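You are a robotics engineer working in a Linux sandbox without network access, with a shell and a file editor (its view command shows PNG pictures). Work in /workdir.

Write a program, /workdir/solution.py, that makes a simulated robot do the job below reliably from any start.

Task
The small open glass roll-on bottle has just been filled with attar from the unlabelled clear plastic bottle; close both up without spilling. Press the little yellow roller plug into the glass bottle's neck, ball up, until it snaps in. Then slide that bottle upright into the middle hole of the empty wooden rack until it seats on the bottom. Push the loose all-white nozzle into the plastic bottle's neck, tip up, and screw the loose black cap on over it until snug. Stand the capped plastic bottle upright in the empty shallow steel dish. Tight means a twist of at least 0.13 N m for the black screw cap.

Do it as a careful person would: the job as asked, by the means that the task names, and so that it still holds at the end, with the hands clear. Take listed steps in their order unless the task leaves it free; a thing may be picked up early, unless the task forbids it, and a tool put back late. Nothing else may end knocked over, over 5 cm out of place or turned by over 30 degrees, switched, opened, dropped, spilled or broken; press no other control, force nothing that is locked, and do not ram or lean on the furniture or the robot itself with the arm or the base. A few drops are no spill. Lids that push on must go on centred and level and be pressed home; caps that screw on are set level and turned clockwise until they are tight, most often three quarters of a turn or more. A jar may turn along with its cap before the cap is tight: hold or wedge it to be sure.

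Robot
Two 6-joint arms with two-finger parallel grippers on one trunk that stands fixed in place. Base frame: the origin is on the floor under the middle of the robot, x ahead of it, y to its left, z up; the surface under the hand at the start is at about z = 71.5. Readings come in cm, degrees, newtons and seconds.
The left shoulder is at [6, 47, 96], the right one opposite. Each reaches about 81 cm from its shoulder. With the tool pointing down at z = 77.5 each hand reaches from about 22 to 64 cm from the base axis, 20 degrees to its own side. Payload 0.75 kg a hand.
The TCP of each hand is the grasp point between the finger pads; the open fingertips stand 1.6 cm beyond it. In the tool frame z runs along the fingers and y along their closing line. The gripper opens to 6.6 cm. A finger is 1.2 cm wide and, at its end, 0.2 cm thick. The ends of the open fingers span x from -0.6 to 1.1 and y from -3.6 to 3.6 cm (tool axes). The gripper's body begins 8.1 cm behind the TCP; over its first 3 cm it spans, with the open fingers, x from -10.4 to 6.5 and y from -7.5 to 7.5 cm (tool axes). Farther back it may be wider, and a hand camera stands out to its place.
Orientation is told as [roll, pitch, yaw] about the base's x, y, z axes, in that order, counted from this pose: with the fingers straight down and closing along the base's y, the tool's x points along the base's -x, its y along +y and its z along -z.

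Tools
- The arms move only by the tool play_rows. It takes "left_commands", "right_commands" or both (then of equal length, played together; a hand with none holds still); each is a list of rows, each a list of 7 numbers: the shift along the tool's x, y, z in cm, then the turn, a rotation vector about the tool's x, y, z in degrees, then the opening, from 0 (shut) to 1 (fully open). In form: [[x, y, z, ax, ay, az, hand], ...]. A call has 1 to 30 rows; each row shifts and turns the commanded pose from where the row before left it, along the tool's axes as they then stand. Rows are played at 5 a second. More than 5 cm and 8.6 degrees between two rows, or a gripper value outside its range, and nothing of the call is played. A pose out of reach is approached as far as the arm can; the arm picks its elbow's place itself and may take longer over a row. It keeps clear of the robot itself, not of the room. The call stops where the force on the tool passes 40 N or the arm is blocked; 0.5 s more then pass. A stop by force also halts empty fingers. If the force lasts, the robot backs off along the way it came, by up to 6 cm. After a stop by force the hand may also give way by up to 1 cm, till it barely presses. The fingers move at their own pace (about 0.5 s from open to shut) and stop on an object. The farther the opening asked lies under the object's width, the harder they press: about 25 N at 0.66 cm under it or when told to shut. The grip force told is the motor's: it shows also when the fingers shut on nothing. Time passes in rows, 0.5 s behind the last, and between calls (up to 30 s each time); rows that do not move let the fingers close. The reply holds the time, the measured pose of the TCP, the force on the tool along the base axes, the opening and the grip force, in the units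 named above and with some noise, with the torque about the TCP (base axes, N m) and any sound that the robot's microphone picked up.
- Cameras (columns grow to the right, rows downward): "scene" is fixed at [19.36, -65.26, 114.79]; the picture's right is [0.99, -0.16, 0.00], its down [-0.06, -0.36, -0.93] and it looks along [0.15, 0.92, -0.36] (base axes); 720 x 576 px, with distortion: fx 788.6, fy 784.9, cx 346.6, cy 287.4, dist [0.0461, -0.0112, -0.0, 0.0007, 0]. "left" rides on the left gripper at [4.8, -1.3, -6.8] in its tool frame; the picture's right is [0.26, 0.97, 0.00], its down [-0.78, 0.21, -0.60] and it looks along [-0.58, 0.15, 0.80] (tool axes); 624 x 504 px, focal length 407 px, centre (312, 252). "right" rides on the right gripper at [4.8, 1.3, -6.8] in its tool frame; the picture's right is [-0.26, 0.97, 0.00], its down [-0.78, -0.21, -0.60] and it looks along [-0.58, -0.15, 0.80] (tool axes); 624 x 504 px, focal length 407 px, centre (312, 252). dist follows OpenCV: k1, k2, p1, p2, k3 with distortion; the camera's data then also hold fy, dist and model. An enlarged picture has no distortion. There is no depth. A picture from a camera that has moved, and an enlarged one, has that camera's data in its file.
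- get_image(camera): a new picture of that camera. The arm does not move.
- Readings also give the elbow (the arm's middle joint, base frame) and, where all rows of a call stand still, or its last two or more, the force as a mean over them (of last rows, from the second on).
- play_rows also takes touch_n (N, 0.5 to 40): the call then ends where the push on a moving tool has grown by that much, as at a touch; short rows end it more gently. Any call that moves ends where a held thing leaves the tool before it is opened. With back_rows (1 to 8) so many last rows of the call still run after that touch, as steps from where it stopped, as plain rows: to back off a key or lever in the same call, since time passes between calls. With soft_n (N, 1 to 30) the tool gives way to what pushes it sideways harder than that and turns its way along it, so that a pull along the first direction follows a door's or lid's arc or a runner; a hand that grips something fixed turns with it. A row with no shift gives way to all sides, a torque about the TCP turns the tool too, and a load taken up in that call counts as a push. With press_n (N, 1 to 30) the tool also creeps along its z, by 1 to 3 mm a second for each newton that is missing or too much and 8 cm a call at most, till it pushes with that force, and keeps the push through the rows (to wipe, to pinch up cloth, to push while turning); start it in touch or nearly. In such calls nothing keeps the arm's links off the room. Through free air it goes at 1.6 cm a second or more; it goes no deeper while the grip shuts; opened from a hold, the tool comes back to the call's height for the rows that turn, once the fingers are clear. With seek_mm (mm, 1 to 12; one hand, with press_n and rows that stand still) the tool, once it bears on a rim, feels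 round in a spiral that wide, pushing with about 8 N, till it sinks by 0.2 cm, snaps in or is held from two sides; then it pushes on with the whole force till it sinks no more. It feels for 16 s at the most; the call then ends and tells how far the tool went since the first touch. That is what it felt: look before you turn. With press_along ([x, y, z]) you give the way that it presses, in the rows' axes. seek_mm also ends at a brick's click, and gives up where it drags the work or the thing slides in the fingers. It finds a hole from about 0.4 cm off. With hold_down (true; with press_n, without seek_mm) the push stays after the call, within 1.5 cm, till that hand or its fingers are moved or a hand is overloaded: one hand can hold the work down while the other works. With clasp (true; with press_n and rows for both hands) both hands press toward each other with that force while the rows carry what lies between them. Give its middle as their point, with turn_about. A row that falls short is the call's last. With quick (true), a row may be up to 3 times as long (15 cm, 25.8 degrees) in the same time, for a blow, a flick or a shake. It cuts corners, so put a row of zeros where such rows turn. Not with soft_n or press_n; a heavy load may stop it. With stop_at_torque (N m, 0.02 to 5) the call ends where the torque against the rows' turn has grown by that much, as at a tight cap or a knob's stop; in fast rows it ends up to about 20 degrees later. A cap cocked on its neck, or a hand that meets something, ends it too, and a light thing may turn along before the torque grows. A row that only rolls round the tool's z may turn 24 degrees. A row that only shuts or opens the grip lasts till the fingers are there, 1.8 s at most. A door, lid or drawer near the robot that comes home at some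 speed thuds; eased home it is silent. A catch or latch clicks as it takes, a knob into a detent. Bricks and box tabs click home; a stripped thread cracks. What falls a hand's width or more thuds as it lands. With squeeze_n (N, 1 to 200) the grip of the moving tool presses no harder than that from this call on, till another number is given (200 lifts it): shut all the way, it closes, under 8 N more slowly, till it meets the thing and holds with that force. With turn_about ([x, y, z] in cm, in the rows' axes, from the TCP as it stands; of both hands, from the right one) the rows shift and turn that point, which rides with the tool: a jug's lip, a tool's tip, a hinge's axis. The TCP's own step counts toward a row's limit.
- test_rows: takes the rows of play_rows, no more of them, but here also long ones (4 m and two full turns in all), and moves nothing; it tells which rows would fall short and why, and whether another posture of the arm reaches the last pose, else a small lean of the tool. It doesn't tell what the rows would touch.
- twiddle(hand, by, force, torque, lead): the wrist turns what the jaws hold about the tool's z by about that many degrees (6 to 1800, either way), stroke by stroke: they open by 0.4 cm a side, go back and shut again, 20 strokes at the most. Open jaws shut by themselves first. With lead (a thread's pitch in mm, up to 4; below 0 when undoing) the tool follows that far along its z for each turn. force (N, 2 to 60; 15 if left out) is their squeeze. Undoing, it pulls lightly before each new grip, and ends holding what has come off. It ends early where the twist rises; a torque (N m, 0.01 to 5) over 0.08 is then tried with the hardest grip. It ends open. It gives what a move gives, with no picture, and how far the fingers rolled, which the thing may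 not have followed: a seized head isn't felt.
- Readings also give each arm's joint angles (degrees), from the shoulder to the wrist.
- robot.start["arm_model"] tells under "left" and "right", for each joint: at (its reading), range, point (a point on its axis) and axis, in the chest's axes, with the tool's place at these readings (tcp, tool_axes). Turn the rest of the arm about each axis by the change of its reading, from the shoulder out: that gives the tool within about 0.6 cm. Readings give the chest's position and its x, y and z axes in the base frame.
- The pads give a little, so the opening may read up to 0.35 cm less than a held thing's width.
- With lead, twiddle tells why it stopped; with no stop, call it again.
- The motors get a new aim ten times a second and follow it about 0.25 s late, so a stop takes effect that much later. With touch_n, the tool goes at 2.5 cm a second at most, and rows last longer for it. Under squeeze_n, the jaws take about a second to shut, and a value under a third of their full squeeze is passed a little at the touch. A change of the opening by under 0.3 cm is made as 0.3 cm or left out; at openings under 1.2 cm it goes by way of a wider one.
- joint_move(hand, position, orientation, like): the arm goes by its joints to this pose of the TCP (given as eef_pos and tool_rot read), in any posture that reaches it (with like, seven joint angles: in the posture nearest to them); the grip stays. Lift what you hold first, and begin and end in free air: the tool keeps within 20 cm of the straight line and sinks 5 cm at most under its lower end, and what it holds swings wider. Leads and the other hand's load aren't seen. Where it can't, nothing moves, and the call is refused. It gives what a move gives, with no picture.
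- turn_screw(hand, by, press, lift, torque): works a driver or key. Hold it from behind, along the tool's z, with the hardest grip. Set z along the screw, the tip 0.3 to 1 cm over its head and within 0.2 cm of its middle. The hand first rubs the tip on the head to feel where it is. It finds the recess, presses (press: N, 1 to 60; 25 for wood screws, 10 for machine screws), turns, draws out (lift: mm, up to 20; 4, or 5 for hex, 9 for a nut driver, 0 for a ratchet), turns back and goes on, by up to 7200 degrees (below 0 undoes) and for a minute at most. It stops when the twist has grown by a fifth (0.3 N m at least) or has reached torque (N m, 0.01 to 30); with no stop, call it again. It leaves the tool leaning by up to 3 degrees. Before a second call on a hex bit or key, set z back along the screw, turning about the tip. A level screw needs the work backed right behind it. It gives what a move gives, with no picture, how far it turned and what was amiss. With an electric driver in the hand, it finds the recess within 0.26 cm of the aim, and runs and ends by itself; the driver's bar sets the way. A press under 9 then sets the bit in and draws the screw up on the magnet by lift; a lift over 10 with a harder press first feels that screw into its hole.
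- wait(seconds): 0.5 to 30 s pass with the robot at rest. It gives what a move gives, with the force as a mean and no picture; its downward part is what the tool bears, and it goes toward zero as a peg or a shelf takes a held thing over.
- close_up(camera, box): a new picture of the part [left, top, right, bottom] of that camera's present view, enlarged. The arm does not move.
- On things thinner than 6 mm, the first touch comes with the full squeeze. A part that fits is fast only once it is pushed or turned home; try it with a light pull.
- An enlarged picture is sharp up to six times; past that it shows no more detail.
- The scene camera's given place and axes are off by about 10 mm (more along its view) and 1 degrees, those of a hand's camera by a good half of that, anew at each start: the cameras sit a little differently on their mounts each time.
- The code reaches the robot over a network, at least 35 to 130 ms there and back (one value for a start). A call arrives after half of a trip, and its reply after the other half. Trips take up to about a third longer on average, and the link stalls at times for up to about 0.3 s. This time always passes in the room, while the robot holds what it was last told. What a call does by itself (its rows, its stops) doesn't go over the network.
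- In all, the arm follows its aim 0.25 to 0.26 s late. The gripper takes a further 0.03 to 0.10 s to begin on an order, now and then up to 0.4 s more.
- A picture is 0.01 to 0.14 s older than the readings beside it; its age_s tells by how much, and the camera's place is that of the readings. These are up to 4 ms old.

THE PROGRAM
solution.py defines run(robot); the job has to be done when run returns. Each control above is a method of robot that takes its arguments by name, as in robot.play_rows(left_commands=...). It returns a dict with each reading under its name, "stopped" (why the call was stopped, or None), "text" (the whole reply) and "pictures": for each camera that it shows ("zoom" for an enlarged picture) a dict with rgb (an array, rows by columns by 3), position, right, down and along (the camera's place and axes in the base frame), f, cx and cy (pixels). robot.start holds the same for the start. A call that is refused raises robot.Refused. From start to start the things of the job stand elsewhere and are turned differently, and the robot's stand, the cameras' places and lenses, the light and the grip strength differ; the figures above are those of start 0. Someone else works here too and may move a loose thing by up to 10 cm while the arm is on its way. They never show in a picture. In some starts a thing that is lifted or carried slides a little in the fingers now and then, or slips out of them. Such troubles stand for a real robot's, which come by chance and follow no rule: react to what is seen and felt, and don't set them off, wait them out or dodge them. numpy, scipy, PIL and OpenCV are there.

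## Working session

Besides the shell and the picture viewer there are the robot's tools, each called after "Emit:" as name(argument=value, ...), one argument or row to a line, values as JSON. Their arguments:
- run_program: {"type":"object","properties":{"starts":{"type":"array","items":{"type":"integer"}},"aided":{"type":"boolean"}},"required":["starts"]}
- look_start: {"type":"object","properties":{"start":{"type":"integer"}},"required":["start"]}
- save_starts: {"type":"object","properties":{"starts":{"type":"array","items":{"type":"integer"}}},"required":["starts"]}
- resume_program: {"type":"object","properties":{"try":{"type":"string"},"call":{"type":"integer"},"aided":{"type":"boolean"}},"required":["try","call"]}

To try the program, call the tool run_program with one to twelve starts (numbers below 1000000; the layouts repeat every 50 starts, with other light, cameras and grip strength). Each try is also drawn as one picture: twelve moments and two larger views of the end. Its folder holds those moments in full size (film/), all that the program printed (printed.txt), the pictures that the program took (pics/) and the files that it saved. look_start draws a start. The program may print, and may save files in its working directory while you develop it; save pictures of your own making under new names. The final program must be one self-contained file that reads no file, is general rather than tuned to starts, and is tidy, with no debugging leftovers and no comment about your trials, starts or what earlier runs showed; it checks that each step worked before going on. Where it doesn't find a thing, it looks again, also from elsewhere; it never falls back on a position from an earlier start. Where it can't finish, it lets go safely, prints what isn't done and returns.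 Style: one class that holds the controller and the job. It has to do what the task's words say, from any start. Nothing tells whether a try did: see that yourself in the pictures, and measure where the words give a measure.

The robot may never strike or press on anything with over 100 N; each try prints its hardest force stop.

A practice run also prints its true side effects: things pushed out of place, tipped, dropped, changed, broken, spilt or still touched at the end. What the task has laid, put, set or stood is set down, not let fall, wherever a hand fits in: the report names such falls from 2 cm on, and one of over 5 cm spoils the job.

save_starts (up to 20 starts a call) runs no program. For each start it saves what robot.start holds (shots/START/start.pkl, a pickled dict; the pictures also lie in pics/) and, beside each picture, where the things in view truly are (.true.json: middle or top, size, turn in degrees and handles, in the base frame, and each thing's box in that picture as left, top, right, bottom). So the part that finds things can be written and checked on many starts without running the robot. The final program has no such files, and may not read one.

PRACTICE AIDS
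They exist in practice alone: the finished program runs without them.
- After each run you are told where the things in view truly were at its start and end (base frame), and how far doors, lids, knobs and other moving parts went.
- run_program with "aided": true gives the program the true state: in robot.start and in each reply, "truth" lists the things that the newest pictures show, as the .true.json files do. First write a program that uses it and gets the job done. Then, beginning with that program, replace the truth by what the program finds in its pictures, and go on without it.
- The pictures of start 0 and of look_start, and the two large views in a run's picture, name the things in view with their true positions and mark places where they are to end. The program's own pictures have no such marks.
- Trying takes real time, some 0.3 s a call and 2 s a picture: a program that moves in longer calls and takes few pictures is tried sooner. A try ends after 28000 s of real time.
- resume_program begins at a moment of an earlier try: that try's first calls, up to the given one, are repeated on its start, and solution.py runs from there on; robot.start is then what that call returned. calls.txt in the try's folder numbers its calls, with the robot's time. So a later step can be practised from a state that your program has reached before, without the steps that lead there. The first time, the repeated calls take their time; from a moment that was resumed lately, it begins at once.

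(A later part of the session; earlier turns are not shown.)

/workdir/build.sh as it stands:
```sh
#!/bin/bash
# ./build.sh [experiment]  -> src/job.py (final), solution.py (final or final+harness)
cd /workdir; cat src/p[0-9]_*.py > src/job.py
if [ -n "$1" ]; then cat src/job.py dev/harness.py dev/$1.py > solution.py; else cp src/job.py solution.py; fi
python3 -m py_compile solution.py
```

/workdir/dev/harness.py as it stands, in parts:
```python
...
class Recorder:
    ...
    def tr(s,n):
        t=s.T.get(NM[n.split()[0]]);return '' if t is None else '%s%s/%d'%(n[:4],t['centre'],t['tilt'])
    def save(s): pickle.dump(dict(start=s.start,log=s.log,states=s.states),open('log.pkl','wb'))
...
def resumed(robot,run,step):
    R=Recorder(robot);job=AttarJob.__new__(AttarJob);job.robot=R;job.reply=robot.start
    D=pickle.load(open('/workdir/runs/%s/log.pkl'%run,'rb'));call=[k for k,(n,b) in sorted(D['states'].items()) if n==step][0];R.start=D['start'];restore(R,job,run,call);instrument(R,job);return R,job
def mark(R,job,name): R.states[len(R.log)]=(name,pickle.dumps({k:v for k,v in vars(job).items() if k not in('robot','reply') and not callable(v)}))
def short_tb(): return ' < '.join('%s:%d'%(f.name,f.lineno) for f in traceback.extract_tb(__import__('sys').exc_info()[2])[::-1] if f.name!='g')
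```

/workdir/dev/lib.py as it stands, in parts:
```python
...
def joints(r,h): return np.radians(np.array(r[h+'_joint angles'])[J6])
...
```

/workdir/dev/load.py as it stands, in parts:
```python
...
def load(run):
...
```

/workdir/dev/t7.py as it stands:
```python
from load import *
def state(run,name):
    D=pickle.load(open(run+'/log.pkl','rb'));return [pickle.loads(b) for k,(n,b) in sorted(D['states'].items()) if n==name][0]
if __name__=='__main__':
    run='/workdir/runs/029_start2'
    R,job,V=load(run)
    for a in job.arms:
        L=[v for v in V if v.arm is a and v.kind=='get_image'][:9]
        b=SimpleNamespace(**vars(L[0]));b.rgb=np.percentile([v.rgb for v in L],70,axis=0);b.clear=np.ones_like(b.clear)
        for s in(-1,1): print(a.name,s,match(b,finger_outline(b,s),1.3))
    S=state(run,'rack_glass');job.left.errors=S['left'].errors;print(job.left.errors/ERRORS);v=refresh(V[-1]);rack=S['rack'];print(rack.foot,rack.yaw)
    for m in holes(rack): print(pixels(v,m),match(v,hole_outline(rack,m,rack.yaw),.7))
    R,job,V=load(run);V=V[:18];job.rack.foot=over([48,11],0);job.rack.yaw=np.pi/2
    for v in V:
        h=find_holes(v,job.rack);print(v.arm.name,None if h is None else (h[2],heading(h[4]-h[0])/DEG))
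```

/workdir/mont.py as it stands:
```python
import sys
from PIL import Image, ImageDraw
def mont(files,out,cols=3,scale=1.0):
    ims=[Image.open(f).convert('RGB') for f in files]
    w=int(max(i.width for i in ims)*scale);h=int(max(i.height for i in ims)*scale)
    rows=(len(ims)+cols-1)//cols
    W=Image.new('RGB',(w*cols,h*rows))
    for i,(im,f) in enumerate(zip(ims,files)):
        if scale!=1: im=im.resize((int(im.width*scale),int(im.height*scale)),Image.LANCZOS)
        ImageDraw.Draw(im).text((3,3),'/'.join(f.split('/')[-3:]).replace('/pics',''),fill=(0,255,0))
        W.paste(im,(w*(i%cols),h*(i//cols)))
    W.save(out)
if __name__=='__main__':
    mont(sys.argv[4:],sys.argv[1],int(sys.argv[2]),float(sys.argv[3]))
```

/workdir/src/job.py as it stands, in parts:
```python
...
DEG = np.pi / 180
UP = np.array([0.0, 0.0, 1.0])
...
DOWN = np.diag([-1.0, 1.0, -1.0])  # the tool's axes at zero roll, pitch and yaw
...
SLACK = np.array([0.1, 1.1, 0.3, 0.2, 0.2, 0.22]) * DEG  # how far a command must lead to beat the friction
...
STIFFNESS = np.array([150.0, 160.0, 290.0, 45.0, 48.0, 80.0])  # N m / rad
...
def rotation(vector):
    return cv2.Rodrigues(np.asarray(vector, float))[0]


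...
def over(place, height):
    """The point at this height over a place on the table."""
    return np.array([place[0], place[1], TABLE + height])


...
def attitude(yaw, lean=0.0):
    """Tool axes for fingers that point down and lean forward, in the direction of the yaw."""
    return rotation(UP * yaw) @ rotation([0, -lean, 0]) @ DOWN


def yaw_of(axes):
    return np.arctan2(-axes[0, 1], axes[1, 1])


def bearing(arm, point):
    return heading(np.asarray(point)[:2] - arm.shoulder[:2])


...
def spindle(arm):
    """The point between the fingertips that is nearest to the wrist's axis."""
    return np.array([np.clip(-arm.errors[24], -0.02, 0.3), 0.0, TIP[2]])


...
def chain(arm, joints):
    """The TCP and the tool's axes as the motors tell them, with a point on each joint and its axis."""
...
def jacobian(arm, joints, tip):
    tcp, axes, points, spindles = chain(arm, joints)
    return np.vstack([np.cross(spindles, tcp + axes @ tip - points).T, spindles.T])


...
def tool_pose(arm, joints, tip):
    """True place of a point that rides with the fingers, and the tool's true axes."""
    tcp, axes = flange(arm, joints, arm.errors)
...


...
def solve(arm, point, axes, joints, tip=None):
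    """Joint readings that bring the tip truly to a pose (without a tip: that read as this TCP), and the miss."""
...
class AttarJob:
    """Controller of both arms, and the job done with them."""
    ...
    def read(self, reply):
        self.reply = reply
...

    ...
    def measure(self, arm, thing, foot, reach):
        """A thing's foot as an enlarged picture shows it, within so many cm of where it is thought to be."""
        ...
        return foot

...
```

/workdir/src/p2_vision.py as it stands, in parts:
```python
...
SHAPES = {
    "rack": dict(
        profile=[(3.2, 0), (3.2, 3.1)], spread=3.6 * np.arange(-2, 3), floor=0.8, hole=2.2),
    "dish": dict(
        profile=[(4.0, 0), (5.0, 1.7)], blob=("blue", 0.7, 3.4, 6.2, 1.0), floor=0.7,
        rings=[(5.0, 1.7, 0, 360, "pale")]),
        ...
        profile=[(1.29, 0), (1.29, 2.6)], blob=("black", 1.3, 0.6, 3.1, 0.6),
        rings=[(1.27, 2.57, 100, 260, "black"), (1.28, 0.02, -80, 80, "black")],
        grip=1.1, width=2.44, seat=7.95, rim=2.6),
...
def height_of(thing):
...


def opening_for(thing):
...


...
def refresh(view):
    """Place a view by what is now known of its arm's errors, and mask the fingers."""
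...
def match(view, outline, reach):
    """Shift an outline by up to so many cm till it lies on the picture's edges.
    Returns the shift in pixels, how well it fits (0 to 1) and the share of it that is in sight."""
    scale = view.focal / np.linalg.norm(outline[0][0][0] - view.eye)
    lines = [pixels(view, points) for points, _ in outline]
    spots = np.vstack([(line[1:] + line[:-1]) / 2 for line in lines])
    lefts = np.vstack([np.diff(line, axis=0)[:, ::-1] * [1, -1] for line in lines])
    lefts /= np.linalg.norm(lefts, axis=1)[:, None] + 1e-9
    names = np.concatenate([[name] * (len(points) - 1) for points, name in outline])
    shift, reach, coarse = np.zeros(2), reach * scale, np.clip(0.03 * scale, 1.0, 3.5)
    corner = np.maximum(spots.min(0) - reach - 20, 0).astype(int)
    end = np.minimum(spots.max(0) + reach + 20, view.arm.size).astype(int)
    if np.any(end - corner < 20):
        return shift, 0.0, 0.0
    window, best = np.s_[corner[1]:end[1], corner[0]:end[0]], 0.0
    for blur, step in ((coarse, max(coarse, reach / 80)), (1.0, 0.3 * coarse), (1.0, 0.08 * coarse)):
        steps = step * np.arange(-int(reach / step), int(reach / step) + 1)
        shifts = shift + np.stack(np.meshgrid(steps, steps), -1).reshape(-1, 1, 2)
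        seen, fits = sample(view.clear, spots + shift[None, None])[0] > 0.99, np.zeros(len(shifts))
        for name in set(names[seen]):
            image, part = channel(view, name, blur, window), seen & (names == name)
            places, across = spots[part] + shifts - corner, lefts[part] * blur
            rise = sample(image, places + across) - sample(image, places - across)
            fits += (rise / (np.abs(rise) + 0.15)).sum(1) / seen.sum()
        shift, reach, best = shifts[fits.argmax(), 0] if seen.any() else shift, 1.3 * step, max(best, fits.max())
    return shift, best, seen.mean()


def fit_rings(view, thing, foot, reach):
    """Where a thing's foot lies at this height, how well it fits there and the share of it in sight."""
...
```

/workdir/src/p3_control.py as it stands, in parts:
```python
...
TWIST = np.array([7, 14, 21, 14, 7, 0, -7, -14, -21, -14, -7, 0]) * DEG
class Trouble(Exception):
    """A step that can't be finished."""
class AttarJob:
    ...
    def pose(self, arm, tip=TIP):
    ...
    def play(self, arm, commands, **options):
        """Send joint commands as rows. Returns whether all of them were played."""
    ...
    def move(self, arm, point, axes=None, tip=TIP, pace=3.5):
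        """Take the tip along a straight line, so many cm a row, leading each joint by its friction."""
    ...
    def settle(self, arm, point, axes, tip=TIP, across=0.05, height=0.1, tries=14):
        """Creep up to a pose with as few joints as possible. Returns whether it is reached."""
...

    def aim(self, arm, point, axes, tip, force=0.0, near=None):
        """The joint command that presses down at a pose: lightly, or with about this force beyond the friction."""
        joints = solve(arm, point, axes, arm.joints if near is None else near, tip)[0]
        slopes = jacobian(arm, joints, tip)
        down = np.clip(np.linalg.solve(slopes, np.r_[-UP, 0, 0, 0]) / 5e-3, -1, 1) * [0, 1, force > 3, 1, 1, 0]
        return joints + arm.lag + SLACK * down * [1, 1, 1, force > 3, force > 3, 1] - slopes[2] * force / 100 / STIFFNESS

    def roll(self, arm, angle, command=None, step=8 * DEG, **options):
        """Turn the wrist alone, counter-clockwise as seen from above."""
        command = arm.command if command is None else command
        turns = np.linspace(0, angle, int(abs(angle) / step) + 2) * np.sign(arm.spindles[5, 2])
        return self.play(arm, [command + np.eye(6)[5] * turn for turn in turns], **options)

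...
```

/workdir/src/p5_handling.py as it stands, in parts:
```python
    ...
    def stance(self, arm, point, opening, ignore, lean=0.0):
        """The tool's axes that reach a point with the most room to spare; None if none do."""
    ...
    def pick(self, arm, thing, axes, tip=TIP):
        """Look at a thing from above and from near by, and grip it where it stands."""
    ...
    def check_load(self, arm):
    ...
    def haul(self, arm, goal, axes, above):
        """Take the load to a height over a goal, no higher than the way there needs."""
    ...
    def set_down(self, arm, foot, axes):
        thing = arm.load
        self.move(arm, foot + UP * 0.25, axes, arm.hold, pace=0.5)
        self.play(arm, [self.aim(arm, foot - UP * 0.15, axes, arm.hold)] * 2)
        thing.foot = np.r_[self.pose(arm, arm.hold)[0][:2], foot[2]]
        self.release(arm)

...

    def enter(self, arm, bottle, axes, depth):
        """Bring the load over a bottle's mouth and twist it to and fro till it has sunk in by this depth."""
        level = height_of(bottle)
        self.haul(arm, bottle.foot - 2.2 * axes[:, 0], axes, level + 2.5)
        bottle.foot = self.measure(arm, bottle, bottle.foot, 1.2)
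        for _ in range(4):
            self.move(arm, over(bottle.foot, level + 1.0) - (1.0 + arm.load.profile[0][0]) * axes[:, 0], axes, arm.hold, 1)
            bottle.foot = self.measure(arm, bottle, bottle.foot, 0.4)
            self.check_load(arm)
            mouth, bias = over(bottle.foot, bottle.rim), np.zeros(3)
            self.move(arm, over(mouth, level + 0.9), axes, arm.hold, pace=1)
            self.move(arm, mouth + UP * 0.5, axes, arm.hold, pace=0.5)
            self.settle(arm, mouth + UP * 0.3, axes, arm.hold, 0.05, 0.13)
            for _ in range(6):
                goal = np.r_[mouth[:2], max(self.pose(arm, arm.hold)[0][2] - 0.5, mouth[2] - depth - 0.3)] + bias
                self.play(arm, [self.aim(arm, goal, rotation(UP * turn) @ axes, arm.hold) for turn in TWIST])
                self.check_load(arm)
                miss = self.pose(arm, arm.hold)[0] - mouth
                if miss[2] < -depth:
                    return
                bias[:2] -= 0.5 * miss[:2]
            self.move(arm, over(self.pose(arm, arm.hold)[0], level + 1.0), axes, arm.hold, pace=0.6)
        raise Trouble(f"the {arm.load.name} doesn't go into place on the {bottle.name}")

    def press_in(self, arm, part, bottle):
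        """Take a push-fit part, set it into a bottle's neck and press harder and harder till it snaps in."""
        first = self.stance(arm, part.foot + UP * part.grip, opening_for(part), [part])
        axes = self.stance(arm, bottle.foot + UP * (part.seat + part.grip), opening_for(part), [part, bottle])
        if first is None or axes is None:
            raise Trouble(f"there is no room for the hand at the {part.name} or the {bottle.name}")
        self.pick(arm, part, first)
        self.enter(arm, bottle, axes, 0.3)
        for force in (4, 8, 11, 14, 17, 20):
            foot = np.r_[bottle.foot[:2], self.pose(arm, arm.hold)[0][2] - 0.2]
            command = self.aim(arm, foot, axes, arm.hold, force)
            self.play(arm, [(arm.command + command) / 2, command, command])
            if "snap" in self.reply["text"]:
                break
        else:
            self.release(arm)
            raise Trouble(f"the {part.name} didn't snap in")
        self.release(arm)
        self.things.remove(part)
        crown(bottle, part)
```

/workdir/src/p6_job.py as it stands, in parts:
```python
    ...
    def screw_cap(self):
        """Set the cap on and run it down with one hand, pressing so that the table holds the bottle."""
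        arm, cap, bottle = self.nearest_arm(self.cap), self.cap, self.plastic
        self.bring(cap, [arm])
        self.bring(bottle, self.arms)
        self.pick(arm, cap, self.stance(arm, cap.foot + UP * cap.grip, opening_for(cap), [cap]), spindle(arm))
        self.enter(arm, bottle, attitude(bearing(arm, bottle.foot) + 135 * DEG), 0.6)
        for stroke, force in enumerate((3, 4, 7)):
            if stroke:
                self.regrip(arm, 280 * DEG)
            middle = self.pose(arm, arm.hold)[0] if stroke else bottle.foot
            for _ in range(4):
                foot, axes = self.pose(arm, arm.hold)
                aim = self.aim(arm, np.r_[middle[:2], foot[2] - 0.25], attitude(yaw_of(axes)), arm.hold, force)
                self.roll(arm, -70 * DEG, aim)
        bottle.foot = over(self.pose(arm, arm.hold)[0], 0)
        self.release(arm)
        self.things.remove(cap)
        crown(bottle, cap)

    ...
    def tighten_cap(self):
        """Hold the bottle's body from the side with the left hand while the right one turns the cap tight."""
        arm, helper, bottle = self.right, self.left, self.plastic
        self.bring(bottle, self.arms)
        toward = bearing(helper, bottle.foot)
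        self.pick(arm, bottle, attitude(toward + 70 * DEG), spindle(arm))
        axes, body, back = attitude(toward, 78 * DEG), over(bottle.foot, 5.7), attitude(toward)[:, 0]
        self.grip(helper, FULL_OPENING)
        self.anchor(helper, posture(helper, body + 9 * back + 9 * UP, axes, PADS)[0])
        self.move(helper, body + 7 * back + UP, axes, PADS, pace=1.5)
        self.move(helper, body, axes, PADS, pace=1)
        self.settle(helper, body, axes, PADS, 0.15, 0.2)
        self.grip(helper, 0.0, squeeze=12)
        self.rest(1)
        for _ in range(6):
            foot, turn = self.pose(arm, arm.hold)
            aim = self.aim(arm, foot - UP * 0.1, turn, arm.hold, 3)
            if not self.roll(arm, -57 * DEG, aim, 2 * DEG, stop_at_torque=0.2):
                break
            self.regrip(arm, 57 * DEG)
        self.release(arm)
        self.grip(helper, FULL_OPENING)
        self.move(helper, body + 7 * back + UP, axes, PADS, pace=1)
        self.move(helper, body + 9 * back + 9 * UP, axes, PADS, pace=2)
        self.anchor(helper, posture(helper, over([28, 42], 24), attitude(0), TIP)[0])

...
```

View /workdir/m1.png

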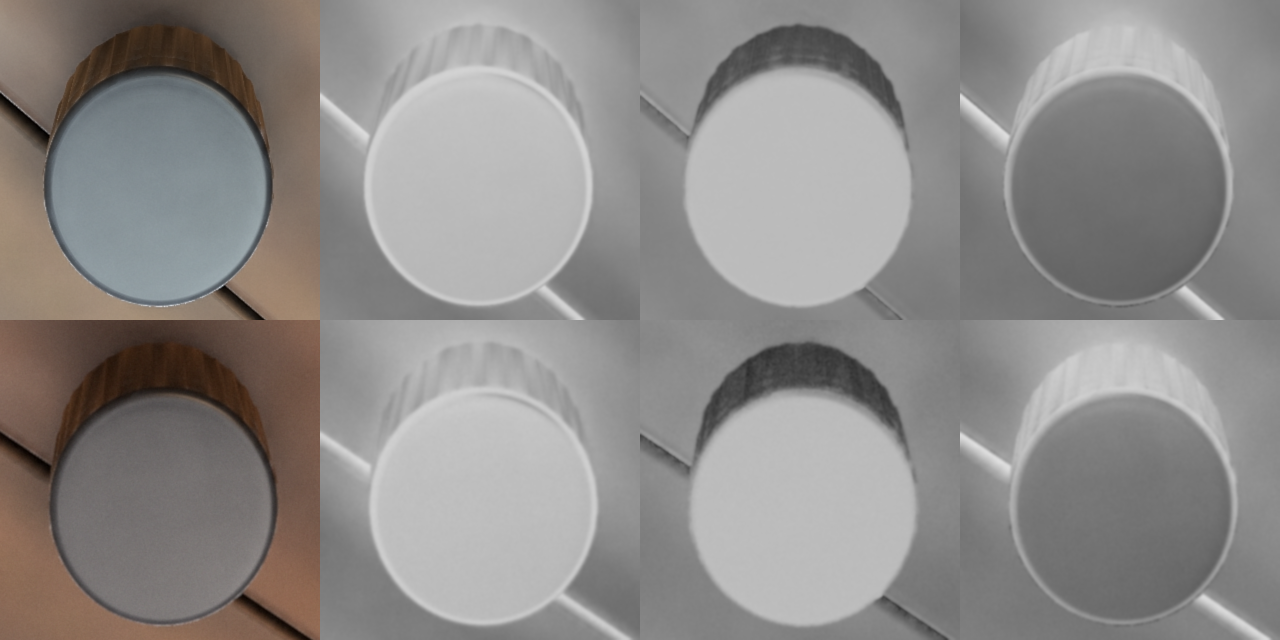

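```bash
cd /workdir/dev && cat > t9.py <<'E'
from t7 import *
for run in ['030_start2','030_start0','030_start33']:
    run='/workdir/runs/'+run
    R,job,V=load(run);S=state(run,'screw_cap')
    for a in job.arms: a.errors=S[a.name].errors
    cap=S['cap'];print(run,cap.foot)
    for rings in ([(1.27, 2.57, 100, 260, "black"), (1.28, 0.02, -80, 80, "black")],[(1.27, 2.57, 0, 360, "pale")],[(1.27, 2.57, 0, 360, "black")],[(1.27, 2.57, 60, 300, "black")],[(1.27, 2.57, 60, 300, "black"),(1.28, 0.02, -60, 60, "-blue")],[(1.27, 2.57, 60, 300, "black"),(1.25, 2.57, -54, 54, "pale")]):
        cap.rings=rings;out=[]
        for v in V[:18]+V[-1:]:
            try: f,q,sh=fit_rings(refresh(v),cap,cap.foot,.5)
            except KeyError: break
            if sh>.9: out.append((*(f-cap.foot)[:2],q))
        if out: out=np.array(out);print([r[4] for r in rings],'rms %.3f'%np.sqrt((out[:,:2]**2).mean()),'fits',out[:,2],'last',out[-1])
E
python3 t9.py
```

```text
/workdir/runs/030_start2 [ 32.43 -11.38  71.5 ]
['black', 'black'] rms 0.018 fits [0.54 0.58 0.52 0.53 0.49 0.59 0.71 0.68 0.7  0.24] last [ 0.01 -0.01  0.24]
['pale'] rms 0.081 fits [0.64 0.63 0.57 0.64 0.65 0.65 0.58 0.66 0.61 0.7 ] last [0.03 0.01 0.7 ]
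['black'] rms 0.118 fits [0.45 0.45 0.39 0.41 0.43 0.45 0.47 0.46 0.46 0.67] last [ 0.02 -0.    0.67]
['black'] rms 0.027 fits [0.6  0.62 0.54 0.55 0.57 0.62 0.71 0.7  0.71 0.71] last [ 0.02 -0.    0.71]
['black', '-blue'] rms 0.020 fits [0.61 0.63 0.57 0.6  0.58 0.64 0.72 0.7  0.71 0.66] last [0.03 0.   0.66]
['black', 'pale'] rms 0.067 fits [0.6  0.62 0.53 0.57 0.59 0.63 0.66 0.68 0.7  0.72] last [ 0.02 -0.    0.72]
/workdir/runs/030_start0 [ 38.48 -11.09  71.5 ]
['black', 'black'] rms 0.018 fits [0.54 0.55 0.46 0.57 0.53 0.59 0.71 0.67 0.24] last [-0.02  0.04  0.24]
['pale'] rms 0.065 fits [0.64 0.64 0.54 0.66 0.66 0.65 0.58 0.67 0.71] last [-0.    0.02  0.71]
['black'] rms 0.122 fits [0.44 0.45 0.4  0.4  0.4  0.41 0.46 0.48 0.63] last [-0.01  0.02  0.63]
['black'] rms 0.016 fits [0.61 0.62 0.5  0.61 0.59 0.63 0.71 0.7  0.7 ] last [-0.    0.03  0.7 ]
['black', '-blue'] rms 0.022 fits [0.61 0.62 0.52 0.64 0.61 0.64 0.71 0.7  0.66] last [0.   0.02 0.66]
['black', 'pale'] rms 0.060 fits [0.62 0.62 0.51 0.63 0.62 0.64 0.65 0.69 0.7 ] last [-0.01  0.02  0.7 ]
/workdir/runs/030_start33 [ 33.14 -10.62  71.5 ]
['black', 'black'] rms 0.029 fits [0.56 0.57 0.45 0.61 0.56 0.64 0.67 0.66 0.65 0.67 0.26] last [-0.01  0.    0.26]
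['pale'] rms 0.111 fits [0.65 0.67 0.53 0.68 0.67 0.67 0.55 0.59 0.66 0.59 0.71] last [-0.03 -0.01  0.71]
['black'] rms 0.117 fits [0.47 0.49 0.33 0.41 0.43 0.44 0.44 0.44 0.46 0.46 0.62] last [-0.04 -0.02  0.62]
['black'] rms 0.054 fits [0.62 0.64 0.47 0.61 0.61 0.66 0.69 0.69 0.68 0.69 0.7 ] last [-0.03 -0.01  0.7 ]
['black', '-blue'] rms 0.030 fits [0.63 0.63 0.48 0.65 0.63 0.67 0.68 0.68 0.67 0.68 0.66] last [-0.03 -0.01  0.66]
['black', 'pale'] rms 0.097 fits [0.63 0.65 0.46 0.63 0.62 0.67 0.63 0.65 0.67 0.65 0.69] last [-0.04 -0.02  0.69]
```

```bash
cd /workdir && python3 - <<'E'
p='src/p2_vision.py';s=open(p).read()
s=s.replace("""    window, best = np.s_[corner[1]:end[1], corner[0]:end[0]], 0.0
""","""    window = np.s_[corner[1]:end[1], corner[0]:end[0]]
""")
s=s.replace("""        shift, reach, best = shifts[fits.argmax(), 0] if seen.any() else shift, 1.3 * step, max(best, fits.max())
    return shift, best, seen.mean()""","""        shift, reach = shifts[fits.argmax(), 0] if seen.any() else shift, 1.3 * step
    return shift, fits.max(), seen.mean()""")
s=s.replace("""rings=[(1.27, 2.57, 100, 260, "black"), (1.28, 0.02, -80, 80, "black")]""","""rings=[(1.27, 2.57, 60, 300, "black"), (1.28, 0.02, -60, 60, "-blue")]""")
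open(p,'w').write(s)
E
cat >> dev/harness.py <<'E'
def reshape(job):
    """resumed states hold the shapes of their time: take the present ones for loose parts"""
    for t in job.things:
        if t.profile==SHAPES[t.name]['profile']: vars(t).update(SHAPES[t.name])
def go(robot,run,step,steps):
    R,job=resumed(robot,run,step);reshape(job)
    try:
        for s in steps: getattr(job,s)() if isinstance(s,str) else s(R,job)
        mark(R,job,'end')
    except Exception as e: R.p('FAIL',repr(e),short_tb());print(e)
    finally: R.save()
E
cat > dev/x_b.py <<'E'
def run(robot): go(robot,'030_start2','screw_cap',['screw_cap','tighten_cap','dish_plastic'])
E
./build.sh x_b
```

```text
(no output)
```

Emit:
resume_program(
  try="030_start2",
  call=197,
  aided=true,
)

```text
start 2: the program ran to its end; ended at 322 s after 50 calls; force stops 0; side effects: musk bottle/cap is still touched; picture: runs/031_start2/film.png
truly, at the start (base frame, cm): roller plug middle [38.0, 11.0, 72.3], turned -90.0 degrees; roll-on bottle middle [31.4, 4.3, 74.8], turned -174.0 degrees; third rack hole top [48.0, 11.0, 72.3], turned -90.0 degrees; plain plastic bottle middle [28.3, -2.3, 76.1], turned 171.0 degrees; steel drip dish middle [44.1, -6.0, 72.4], turned 89.0 degrees; black screw cap middle [33.0, -11.0, 72.8], turned -90.0 degrees; white nozzle middle [33.0, 15.0, 72.6], turned -90.0 degrees; tester card middle [53.0, -14.0, 71.5], turned -95.0 degrees; small glass beaker middle [54.0, -28.0, 74.4], turned -90.0 degrees; bottle rack middle [48.0, 11.0, 73.0], turned -90.0 degrees; small steel funnel middle [64.0, -23.5, 73.5], turned -90.0 degrees
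truly, at the end (base frame, cm): roller plug middle [47.9, 11.0, 78.9], turned -159.0 degrees; roll-on bottle middle [47.9, 11.0, 75.6], turned 128.0 degrees; third rack hole top [48.1, 10.9, 72.3], turned -90.0 degrees; plain plastic bottle middle [28.3, -3.3, 76.1], turned 151.0 degrees; steel drip dish middle [44.1, -6.0, 72.4], turned 89.0 degrees; black screw cap middle [26.3, -3.4, 84.3], turned 55.0 degrees; white nozzle middle [28.3, -3.3, 80.7], turned -76.0 degrees; bottle rack middle [48.1, 10.9, 73.0], turned -90.0 degrees; tester card middle [53.0, -14.0, 71.5], turned -95.0 degrees; gold cap middle [52.5, 51.0, 73.0], turned -90.0 degrees; gold cap middle [54.0, 53.1, 73.0], turned -90.0 degrees; small glass beaker middle [54.0, -28.0, 74.4], turned -90.0 degrees; felt pen middle [51.4, 26.1, 71.9], turned 8.0 degrees; syringe middle [58.6, 27.2, 72.4], turned -96.0 degrees; syringe plunger middle [58.4, 25.3, 72.4], slid to -0.0 (shut 0.0, open 5.8); small steel funnel middle [64.0, -23.5, 73.5], turned -90.0 degrees
truly, parts that move: syringe plunger slides from 0 (shut) to 58 (open) mm: -0 at the start, -0 to -0 on the way, -0 at the end; kitchen scale tare button slides from 0 (shut) to 2 (open) mm: -0 at the start, -0 to -0 on the way, -0 at the end
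the plastic bottle isn't where it was
```

```bash
cd /workdir && cat runs/031_start2/o.txt; python3 mont.py m1.png 3 0.7 runs/031_start2/v*.jpg
```

```text
#197 t0 screw_cap
#197 t0 pick right cap yaw53/lean0 [-0.02  0.    1.68]
#205 t263    measure cap [ 32.45 -11.36  71.5 ] moved [0.02 0.02 0.  ] fit 0.59 share 1.00 cap[33.0, -11.0, 72.8]/0
#208 t267    measure cap [ 32.43 -11.33  71.5 ] moved [-0.02  0.03  0.  ] fit 0.52 share 1.00 cap[33.0, -11.0, 72.8]/0
#209 t268   /settle True [ 32.22 -11.5   73.55]  w4.41 F[2.8, 4.2, 6.0] Mz-0.01
#221 t278   /settle True [ 32.21 -11.57  72.59]  w4.41 F[-2.0, 0.1, 2.3] Mz0.00
#223 t280    measure cap [ 32.44 -11.33  71.5 ] moved [ 0.   -0.01  0.  ] fit 0.54 share 1.00 cap[33.0, -11.0, 72.8]/0
#225 t282   /take  [ 32.5  -11.38  71.5 ] hold[0.02 0.   2.78] cap[33.0, -11.0, 72.8]/0 w2.41 F[-0.4, -2.8, 1.9] Mz-0.02
#225 t282 enter right plastic bottle yaw-161/lean0 0.60
#225 t282 haul right [25.81 -3.34 71.5 ] yaw-161/lean0 12.72
#229 t291    measure plastic bottle [27.83 -3.01 71.5 ] moved [-0.06 -0.38  0.  ] fit 0.48 share 1.00 plas[28.3, -2.8, 76.1]/0
#232 t293    measure plastic bottle [27.82 -3.01 71.5 ] moved [-0.01  0.    0.  ] fit 0.45 share 1.00 plas[28.3, -2.8, 76.1]/0
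#237 t299   /settle True [27.85 -3.02 81.15] hold[0.02 0.   2.78] cap[28.2, -2.7, 82.4]/0 w2.41 F[3.3, 7.0, -6.4] Mz0.07
#238 t302     play enter [27.93 -2.71 80.92] hold[0.02 0.   2.78] cap[28.3, -2.4, 82.2]/0 w2.41 F[3.4, 9.6, 10.9] Mz-0.14
#239 t305     play enter [28.01 -2.72 80.87] hold[0.02 0.   2.78] cap[28.4, -2.5, 82.2]/0 w2.41 F[5.1, 10.4, 11.0] Mz-0.10
#240 t308     play enter [27.91 -2.77 80.85] hold[0.02 0.   2.78] cap[28.3, -2.5, 82.2]/0 w2.41 F[6.0, 14.1, 11.2] Mz-0.07
#241 t311     play enter [27.85 -2.91 80.83] hold[0.02 0.   2.78] cap[28.2, -2.7, 82.2]/0 w2.41 F[1.9, 8.0, 10.6] Mz-0.08
#242 t314     play enter [27.92 -3.03 80.86] hold[0.02 0.   2.78] cap[28.3, -2.8, 82.2]/0 w2.41 F[3.7, 7.3, 10.8] Mz-0.15
#243 t318     play enter [27.87 -3.01 80.84] hold[0.02 0.   2.78] cap[28.2, -2.8, 82.2]/0 w2.41 F[7.1, 13.3, 12.5] Mz-0.05
#247 t322    measure plastic bottle [27.51 -3.12 71.5 ] moved [-0.31 -0.12  0.  ] fit 0.12 share 1.00 plas[28.3, -3.3, 76.1]/0
#247 t322 FAIL Trouble("the plastic bottle isn't where it was") measure:755 < enter:899 < screw_cap:977 < go:1130
```

View /workdir/m1.png

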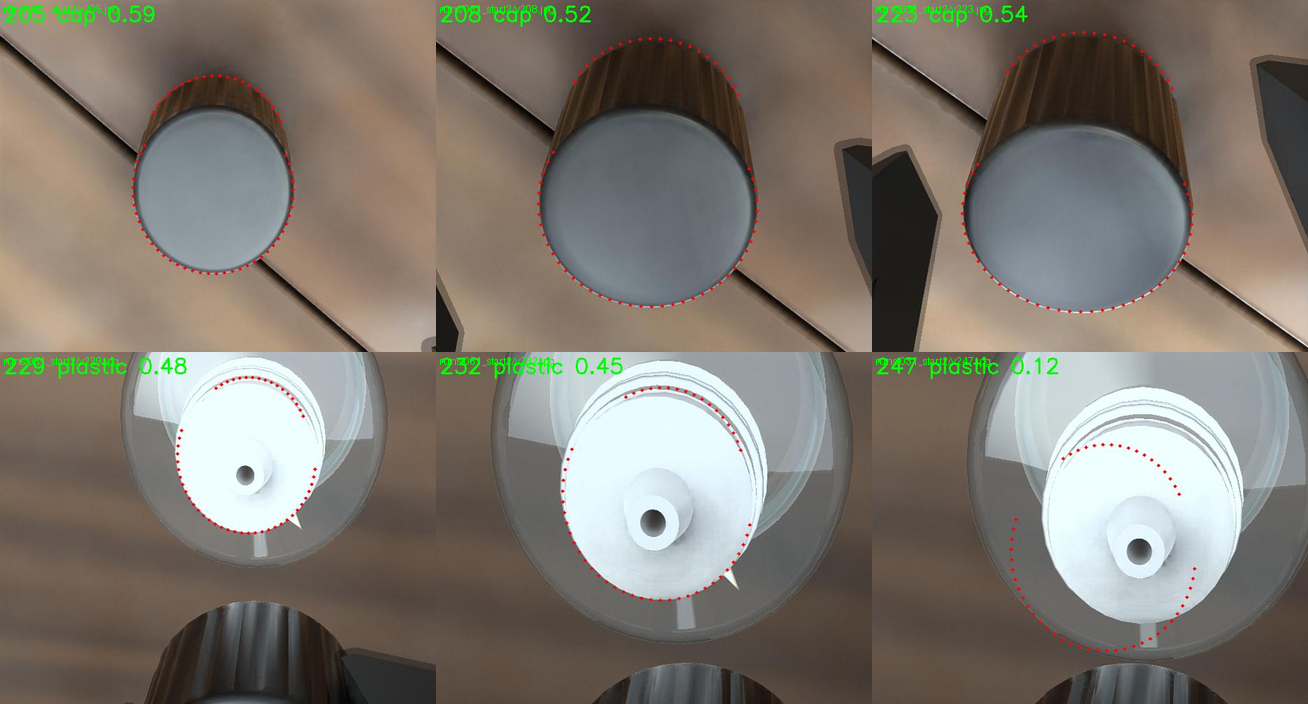

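```bash
cd /workdir/dev && cat > t10.py <<'E'
from t7 import *
def trace(run,name,a0,a1,step):
    D=pickle.load(open('/workdir/runs/'+run+'/log.pkl','rb'));R=SimpleNamespace(start=D['start']);job=AttarJob(R);arm=getattr(job,name)
    S=[pickle.loads(b) for k,(n,b) in sorted(D['states'].items()) if k<=a0][-1];k0=max(k for k in D['states'] if k<=a0)
    arm.errors=S[name].errors;cmd=chain(arm,S[name].command)[:2];q0=None
    for i,(n,kw,r) in enumerate(D['log']):
        if i<k0 or r is None or 'time' not in r: continue
        job.read(r)
        if n=='joint_move' and kw['hand']==name: cmd=(np.array(kw['position']),Rotation.from_euler('xyz',kw['orientation'],degrees=True).as_matrix()@DOWN)
        rows=kw.get(name+'_commands',[])
        for row in rows: cmd=(cmd[0]+cmd[1]@row[:3],cmd[1]@rotation(np.array(row[3:6])*DEG))
        if r['stopped']: cmd=chain(arm,arm.joints)[:2]
        c=solve(arm,*cmd,arm.joints)[0]
        if a0<=i+1<=a1 and q0 is not None: print(i+1,n[:4],len(rows),'dcmd',(c-c0)/DEG,'dq',(arm.joints-q0)/DEG,'cmd-q',(c-arm.joints)/DEG,tool_pose(arm,arm.joints,step)[0])
        q0=arm.joints.copy();c0=c
if __name__=='__main__':
    trace(sys.argv[1],sys.argv[2],int(sys.argv[3]),int(sys.argv[4]),np.array([0.02,0,2.78]))
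E
python3 t10.py 031_start2 right 208 244
```

```text
209 play 2 dcmd [ 0.05  2.3   0.08  0.02 -2.35 -0.33] dq [ 0.04  2.24  0.03  0.4  -2.37 -0.52] cmd-q [ 0.01 -0.17  0.07 -0.07 -0.18  0.01] [ 32.39 -11.26  72.45]
210 play 2 dcmd [ 0.01  1.02 -0.44 -0.48 -0.89  0.65] dq [-0.02  1.07 -0.02 -0.03 -0.65  0.01] cmd-q [ 0.04 -0.21 -0.35 -0.51 -0.42  0.65] [ 32.32 -11.41  71.63]
211 play 1 dcmd [ 0.    0.18  0.   -0.09 -0.35  0.14] dq [-0.01  0.32  0.05 -0.34 -0.27  0.55] cmd-q [ 0.05 -0.35 -0.41 -0.26 -0.51  0.25] [ 32.36 -11.53  71.36]
212 play 1 dcmd [-0.   -2.31  0.    0.54 -0.19 -0.65] dq [ 0.01 -0.12 -0.05  0.03 -0.53 -0.2 ] cmd-q [ 0.04 -2.54 -0.35  0.25 -0.17 -0.2 ] [ 32.52 -11.28  71.47]
213 play 1 dcmd [ 0.    0.46 -0.    0.12  0.61 -0.08] dq [-0.03 -0.02 -0.01  0.16  0.03 -0.15] cmd-q [ 0.07 -2.06 -0.34  0.21  0.41 -0.13] [ 32.51 -11.26  71.5 ]
214 play 1 dcmd [ 0.    0.    0.    0.09  0.22 -0.07] dq [ 0.08 -0.01  0.01 -0.02  0.6   0.09] cmd-q [-0.01 -2.05 -0.35  0.32  0.03 -0.29] [ 32.31 -11.42  71.5 ]
215 play 1 dcmd [ 0.    0.    0.   -0.62 -0.56  0.67] dq [-0.07 -0.04 -0.   -0.13 -0.36 -0.07] cmd-q [ 0.06 -2.01 -0.35 -0.17 -0.17  0.44] [ 32.48 -11.34  71.53]
216 play 1 dcmd [-0.   -0.   -0.    0.62  0.5  -0.18] dq [ 0.08 -0.02  0.02 -0.07 -0.09  0.73] cmd-q [-0.03 -1.99 -0.37  0.52  0.42 -0.47] [ 32.46 -11.29  71.54]
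217 play 1 dcmd [-0.   -0.   -0.   -0.19  0.12 -0.09] dq [ 0.05  0.01 -0.02 -0.    0.01  0.06] cmd-q [-0.08 -2.   -0.35  0.33  0.52 -0.62] [ 32.43 -11.26  71.54]
218 play 1 dcmd [ 0.05  0.    0.   -0.46  0.15 -0.16] dq [-0.05 -0.06  0.05  0.22  0.5  -0.92] cmd-q [ 0.02 -1.94 -0.4  -0.35  0.18  0.14] [ 32.29 -11.42  71.57]
219 play 1 dcmd [ 0.    1.72 -0.   -0.1  -0.69  0.64] dq [ 0.03  0.09  0.02 -0.65 -0.6   0.93] cmd-q [-0.01 -0.31 -0.41  0.2   0.08 -0.15] [ 32.53 -11.36  71.5 ]
220 play 1 dcmd [-0.   -0.44  0.    0.62  0.48 -0.7 ] dq [ 0.01  0.01 -0.05  0.46  0.44 -0.35] cmd-q [-0.02 -0.76 -0.37  0.36  0.12 -0.51] [ 32.34 -11.39  71.51]
221 play 1 dcmd [-0.   -0.    0.   -0.54 -0.47  0.14] dq [-0.07  0.01  0.02  0.2  -0.24 -0.71] cmd-q [ 0.04 -0.77 -0.39 -0.39 -0.11  0.35] [ 32.38 -11.33  71.49]
222 wait 0 dcmd [-0. -0.  0.  0. -0. -0.] dq [-0.01  0.02 -0.02  0.   -0.   -0.01] cmd-q [ 0.05 -0.79 -0.37 -0.39 -0.11  0.36] [ 32.39 -11.33  71.48]
224 play 1 dcmd [ 0.  0. -0. -0.  0.  0.] dq [ 0.05 -0.   -0.04 -0.61  0.04  0.52] cmd-q [-0.   -0.79 -0.33  0.23 -0.15 -0.16] [ 32.5  -11.39  71.5 ]
225 wait 0 dcmd [ 0.  0. -0. -0.  0.  0.] dq [ 0.01  0.01 -0.02 -0.    0.01  0.01] cmd-q [-0.01 -0.8  -0.31  0.23 -0.16 -0.17] [ 32.5  -11.38  71.5 ]
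226 play 10 dcmd [  0.03 -15.94  -4.05  -0.13  18.38  -0.31] dq [ -0.03 -14.05  -3.91   0.1   18.45  -0.57] cmd-q [ 0.04 -2.68 -0.44 -0.01 -0.23  0.09] [ 32.41 -11.53  84.14]
227 play 22 dcmd [  12.27    8.04  -10.07    0.37    3.88 -132.93] dq [  12.12    5.55   -9.55    0.41    3.38 -132.66] cmd-q [ 0.2  -0.19 -0.97 -0.06  0.27 -0.19] [25.78 -3.46 84.17]
228 wait 0 dcmd [ 0.  0. -0.  0.  0.  0.] dq [ 0.    0.04 -0.11  0.01  0.07 -0.1 ] cmd-q [ 0.2  -0.23 -0.86 -0.06  0.2  -0.08] [25.79 -3.43 84.19]
230 play 2 dcmd [-0.2   0.58  2.68 -0.13 -3.03 -0.02] dq [-0.01  0.29  1.96  0.05 -2.74 -0.1 ] cmd-q [ 0.01  0.06 -0.13 -0.24 -0.08 -0.  ] [25.72 -3.58 83.02]
231 wait 0 dcmd [-0. -0.  0. -0.  0.  0.] dq [ 0.06  0.04  0.15 -0.09 -0.11  0.1 ] cmd-q [-0.04  0.02 -0.28 -0.15  0.03 -0.1 ] [25.68 -3.63 82.92]
233 play 4 dcmd [-1.92  3.15 -5.58 -0.07  2.57 -1.82] dq [-1.77  3.29 -4.73 -0.08  2.03 -1.75] cmd-q [-0.2  -0.12 -1.14 -0.13  0.56 -0.18] [27.63 -3.05 82.4 ]
234 play 4 dcmd [-0.12  1.05  1.13  0.09 -2.04  0.03] dq [-0.15  0.92  0.15 -0.   -1.5  -0.13] cmd-q [-0.17  0.01 -0.15 -0.04  0.02 -0.02] [27.87 -2.85 81.54]
235 play 1 dcmd [ 0.06  0.41 -0.21 -0.32  0.52  0.47] dq [-0.05  0.66  0.06 -0.19  0.41  0.28] cmd-q [-0.06 -0.25 -0.43 -0.17  0.14  0.17] [27.81 -3.23 80.95]
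236 play 1 dcmd [-0.   -2.33  0.    0.57 -0.68 -0.61] dq [ 0.07 -0.02 -0.07  0.01 -0.19 -0.14] cmd-q [-0.13 -2.56 -0.36  0.39 -0.35 -0.3 ] [27.81 -3.09 81.  ]
237 play 1 dcmd [ 0.02 -0.08 -0.01 -0.02 -0.03  0.12] dq [-0.05 -0.23  0.09  0.09 -0.21 -0.1 ] cmd-q [-0.06 -2.41 -0.45  0.28 -0.16 -0.08] [27.85 -3.01 81.15]
238 play 12 dcmd [-0.01  2.48  0.42 -0.05 -0.83  0.03] dq [ 0.03  0.28 -0.02  0.09 -0.95  0.88] cmd-q [-0.11 -0.22 -0.02  0.14 -0.04 -0.94] [27.94 -2.71 80.92]
239 play 12 dcmd [-0.02 -0.07  0.63  0.   -0.56 -0.02] dq [-0.13 -0.28  0.62  0.1  -0.84 -0.39] cmd-q [ 0.01 -0.01 -0.    0.03  0.24 -0.57] [28.01 -2.72 80.87]
240 play 12 dcmd [ 0.03 -0.26  0.58  0.   -0.32  0.03] dq [ 0.08 -0.14  0.3  -0.   -0.16 -0.02] cmd-q [-0.05 -0.13  0.28  0.03  0.08 -0.53] [27.91 -2.77 80.85]
241 play 12 dcmd [-0.01 -0.2   0.42 -0.   -0.21 -0.01] dq [ 0.02 -0.21  0.43 -0.08 -0.15 -0.03] cmd-q [-0.08 -0.12  0.27  0.11  0.01 -0.51] [27.85 -2.91 80.83]
242 play 12 dcmd [-0.01 -0.07  0.17  0.   -0.1  -0.01] dq [-0.12 -0.15  0.2  -0.03 -0.05  0.3 ] cmd-q [ 0.03 -0.04  0.23  0.14 -0.04 -0.81] [27.92 -3.03 80.86]
243 play 12 dcmd [ 0.06 -0.05  0.03  0.    0.02  0.06] dq [ 0.08 -0.05  0.13 -0.07 -0.16 -0.08] cmd-q [ 0.   -0.05  0.12  0.21  0.15 -0.68] [27.88 -3.01 80.84]
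244 play 5 dcmd [-0.13 -3.27 -3.36  0.09  4.33 -0.32] dq [-0.05 -1.05 -1.75  0.43  3.77 -1.09] cmd-q [-0.07 -2.27 -1.49 -0.12  0.71  0.09] [27.71 -3.1  82.55]
```

```bash
cd /workdir && python3 - <<'E'
p='src/p3_control.py';s=open(p).read()
a=s.index("    def aim(self");b=s.index("    def roll(self")
s=s[:a]+'''    def aim(self, arm, place, tip, sink, force=0.0, turn=0.0):
        """The joint command that brings the tip to a place near by, with the wrist turned, and bears down there:
        toward a point so many cm lower, and with about this force more. The stiff base and elbow stay as they are."""
        joints = arm.joints + np.eye(6)[5] * turn * np.sign(arm.spindles[5, 2])
        slopes, free = jacobian(arm, joints, tip), [1, 3, 4]
        joints[free] += np.linalg.solve(slopes[:3, free], place - tool_pose(arm, joints, tip)[0])
        joints[1] -= sink / slopes[2, 1]
        lead = np.clip(slopes[2] / -10, -1, 1) * np.where(np.arange(6) == 1, 1, min(force / 6, 1))
        return joints + arm.lag + SLACK * lead - slopes[2] * force / 100 / STIFFNESS

'''+s[b:]
open(p,'w').write(s)
p='src/p5_handling.py';s=open(p).read()
s=s.replace("self.play(arm, [self.aim(arm, foot - UP * 0.15, axes, arm.hold)] * 2)","self.play(arm, [self.aim(arm, foot, arm.hold, 0.15)] * 2)")
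a=s.index("    def enter(self");b=s.index("    def press_in(self")
s=s[:a]+'''    def enter(self, arm, bottle, axes, depth):
        """Bring the load over a bottle's mouth and twist it to and fro till it has sunk in by this depth."""
        level, aside = height_of(bottle), (1.0 + arm.load.profile[0][0]) * axes[:, 0]
        self.haul(arm, bottle.foot - 2.2 * axes[:, 0], axes, level + 2.5)
        for _ in range(8):
            bottle.foot = self.measure(arm, bottle, bottle.foot, 1.2)
            self.move(arm, over(bottle.foot, level + 1.0) - aside, axes, arm.hold, pace=1)
            bottle.foot = self.measure(arm, bottle, bottle.foot, 0.3)
            if self.twist_in(arm, over(bottle.foot, bottle.rim), level, axes, depth):
                return
            self.move(arm, over(self.pose(arm, arm.hold)[0], level + 1.2), axes, arm.hold, pace=0.6)
            self.move(arm, over(bottle.foot, level + 2.5) - aside, axes, arm.hold, pace=1.5)
        raise Trouble(f"the {arm.load.name} doesn't go into place on the {bottle.name}")

    def twist_in(self, arm, mouth, level, axes, depth):
        self.move(arm, over(mouth, level + 0.9), axes, arm.hold, pace=1)
        self.move(arm, mouth + UP * 0.55, axes, arm.hold, pace=0.5)
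        self.settle(arm, mouth + UP * 0.3, axes, arm.hold, 0.05, 0.13)
        lowest, stalls = mouth[2], 0
        while stalls < 3:
            self.play(arm, [self.aim(arm, np.r_[mouth[:2], lowest], arm.hold, 0.35, turn=turn) for turn in TWIST])
            self.check_load(arm)
            height = self.pose(arm, arm.hold)[0][2]
            if height < mouth[2] - depth:
                return True
            lowest, stalls = min(lowest, height), stalls + 1 if height > lowest - 0.12 else 0
        return False

'''+s[b:]
s=s.replace("""            foot = np.r_[bottle.foot[:2], self.pose(arm, arm.hold)[0][2] - 0.2]
            command = self.aim(arm, foot, axes, arm.hold, force)
""","""            command = self.aim(arm, np.r_[bottle.foot[:2], self.pose(arm, arm.hold)[0][2]], arm.hold, 0.2, force)
""")
open(p,'w').write(s)
p='src/p6_job.py';s=open(p).read()
s=s.replace("""                foot, axes = self.pose(arm, arm.hold)
                aim = self.aim(arm, np.r_[middle[:2], foot[2] - 0.25], attitude(yaw_of(axes)), arm.hold, force)
""","""                aim = self.aim(arm, np.r_[middle[:2], self.pose(arm, arm.hold)[0][2]], arm.hold, 0.25, force)
""")
s=s.replace("""            foot, turn = self.pose(arm, arm.hold)
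            aim = self.aim(arm, foot - UP * 0.1, turn, arm.hold, 3)
""","""            aim = self.aim(arm, self.pose(arm, arm.hold)[0], arm.hold, 0.1, 3)
""")
open(p,'w').write(s)
E
cat > dev/x_b.py <<'E'
def exp(R,job):
    arm,cap,bottle=job.right,job.cap,job.plastic
    job.pick(arm, cap, job.stance(arm, cap.foot + UP * cap.grip, opening_for(cap), [cap]), spindle(arm))
    axes=attitude(bearing(arm, bottle.foot) + 135 * DEG)
    for i in range(8):
        job.enter(arm, bottle, axes, 0.7)
        R.p('ENTERED',job.pose(arm,arm.hold)[0],R.tr('plastic'))
        job.move(arm,over(job.pose(arm,arm.hold)[0],12.8),axes,arm.hold,pace=.5)
def run(robot): go(robot,'030_start2','screw_cap',[exp])
E
./build.sh x_b
```

```text
(no output)
```

Emit:
resume_program(
  try="030_start2",
  call=197,
  aided=true,
)

```text
start 2: the program ran to its end; ended at 306 s after 41 calls; force stops 0; side effects: musk bottle/cap is still touched; picture: runs/032_start2/film.png
truly, at the start (base frame, cm): roller plug middle [38.0, 11.0, 72.3], turned -90.0 degrees; roll-on bottle middle [31.4, 4.3, 74.8], turned -174.0 degrees; third rack hole top [48.0, 11.0, 72.3], turned -90.0 degrees; plain plastic bottle middle [28.3, -2.3, 76.1], turned 171.0 degrees; steel drip dish middle [44.1, -6.0, 72.4], turned 89.0 degrees; black screw cap middle [33.0, -11.0, 72.8], turned -90.0 degrees; white nozzle middle [33.0, 15.0, 72.6], turned -90.0 degrees; tester card middle [53.0, -14.0, 71.5], turned -95.0 degrees; small glass beaker middle [54.0, -28.0, 74.4], turned -90.0 degrees; bottle rack middle [48.0, 11.0, 73.0], turned -90.0 degrees; small steel funnel middle [64.0, -23.5, 73.5], turned -90.0 degrees
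truly, at the end (base frame, cm): roller plug middle [47.9, 11.0, 78.9], turned -159.0 degrees; roll-on bottle middle [47.9, 11.0, 75.6], turned 128.0 degrees; third rack hole top [48.1, 10.9, 72.3], turned -90.0 degrees; plain plastic bottle middle [26.2, -3.4, 80.5], turned -167.0 degrees; steel drip dish middle [44.1, -6.0, 72.4], turned 89.0 degrees; black screw cap middle [26.1, -3.4, 85.6], turned 55.0 degrees; white nozzle middle [26.1, -3.4, 85.1], turned -86.0 degrees; bottle rack middle [48.1, 10.9, 73.0], turned -90.0 degrees; tester card middle [53.0, -14.0, 71.5], turned -95.0 degrees; felt pen middle [51.4, 26.1, 71.9], turned 8.0 degrees; small glass beaker middle [54.0, -28.0, 74.4], turned -90.0 degrees; syringe plunger middle [58.4, 25.3, 72.4], slid to -0.0 (shut 0.0, open 5.8)
truly, parts that move: kitchen scale tare button slides from 0 (shut) to 2 (open) mm: -0 at the start, -0 to -0 on the way, -0 at the end; atomiser button slides from 0 (shut) to 6 (open) mm: -0 at the start, -0 to -0 on the way, -0 at the end; syringe plunger slides from 0 (shut) to 58 (open) mm: -0 at the start, -0 to -0 on the way, -0 at the end
the plastic bottle isn't where it was
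```

```bash
cd /workdir && cat runs/032_start2/o.txt | cut -c1-150 | sed 's/hold\[[^]]*\]//; s/share 1.00//; s/w2.4.//' | grep -v "haul\|enter right"
```

```text
#197 t0 pick right cap yaw53/lean0 [-0.02  0.    1.68]
#205 t263    measure cap [ 32.45 -11.36  71.5 ] moved [0.02 0.02 0.  ] fit 0.58  cap[33.0, -11.0, 72.8]/0
#208 t266    measure cap [ 32.39 -11.35  71.5 ] moved [-0.06  0.    0.  ] fit 0.51  cap[33.0, -11.0, 72.8]/0
#211 t270   /settle True [ 32.14 -11.67  73.26]  w4.41 F[4.9, 6.7, -7.1] Mz0.04
#215 t273   /settle True [ 32.18 -11.57  72.58]  w4.41 F[1.6, 3.8, 1.4] Mz-0.09
#217 t274    measure cap [ 32.4  -11.35  71.5 ] moved [0.01 0.   0.  ] fit 0.49  cap[33.0, -11.0, 72.8]/0
#219 t277   /take  [ 32.43 -11.37  71.5 ]  cap[33.0, -11.0, 72.8]/0  F[-1.8, -2.6, 2.1] Mz0.00
#223 t286    measure plastic bottle [27.8 -3.  71.5] moved [-0.09 -0.37  0.  ] fit 0.46  plas[28.3, -2.8, 76.1]/0
#226 t288    measure plastic bottle [27.83 -2.98 71.5 ] moved [0.03 0.02 0.  ] fit 0.43  plas[28.3, -2.8, 76.1]/0
#232 t294   /settle True [27.82 -3.01 81.08]  cap[28.2, -2.7, 82.4]/0  F[1.0, 1.5, 3.1] Mz-0.03
#233 t297     play twist_in [27.86 -2.98 80.45]  cap[28.2, -2.7, 81.8]/1  F[2.9, 5.7, 6.0] Mz0.02
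#234 t300     play twist_in [27.8  -3.09 79.93]  cap[28.2, -2.8, 81.3]/1  F[-2.3, -7.0, 3.8] Mz0.01
#234 t300 ENTERED [27.8  -3.09 79.93] plas[28.2, -2.9, 76.1]/1
#238 t305    measure plastic bottle [26.89 -3.03 71.5 ] moved [-0.94 -0.05  0.  ] fit 0.16  plas[26.2, -3.4, 80.5]/0
#238 t305 FAIL Trouble("the plastic bottle isn't where it was") measure:758 < enter:900 < exp:1143 < go:1134
```

```bash
cd /workdir && ls runs | tail -3
cat > dev/x_b.py <<'E'
def run(robot): go(robot,'030_start2','screw_cap',['screw_cap','tighten_cap','dish_plastic'])
E
./build.sh x_b; cat > show.sh <<'E'
#!/bin/bash
sed 's/hold\[[^]]*\]//; s/share 1.00//; s/  */ /g' /workdir/runs/$1/o.txt | cut -c1-170
E
chmod +x show.sh
```

```text
030_start33
031_start2
032_start2
```

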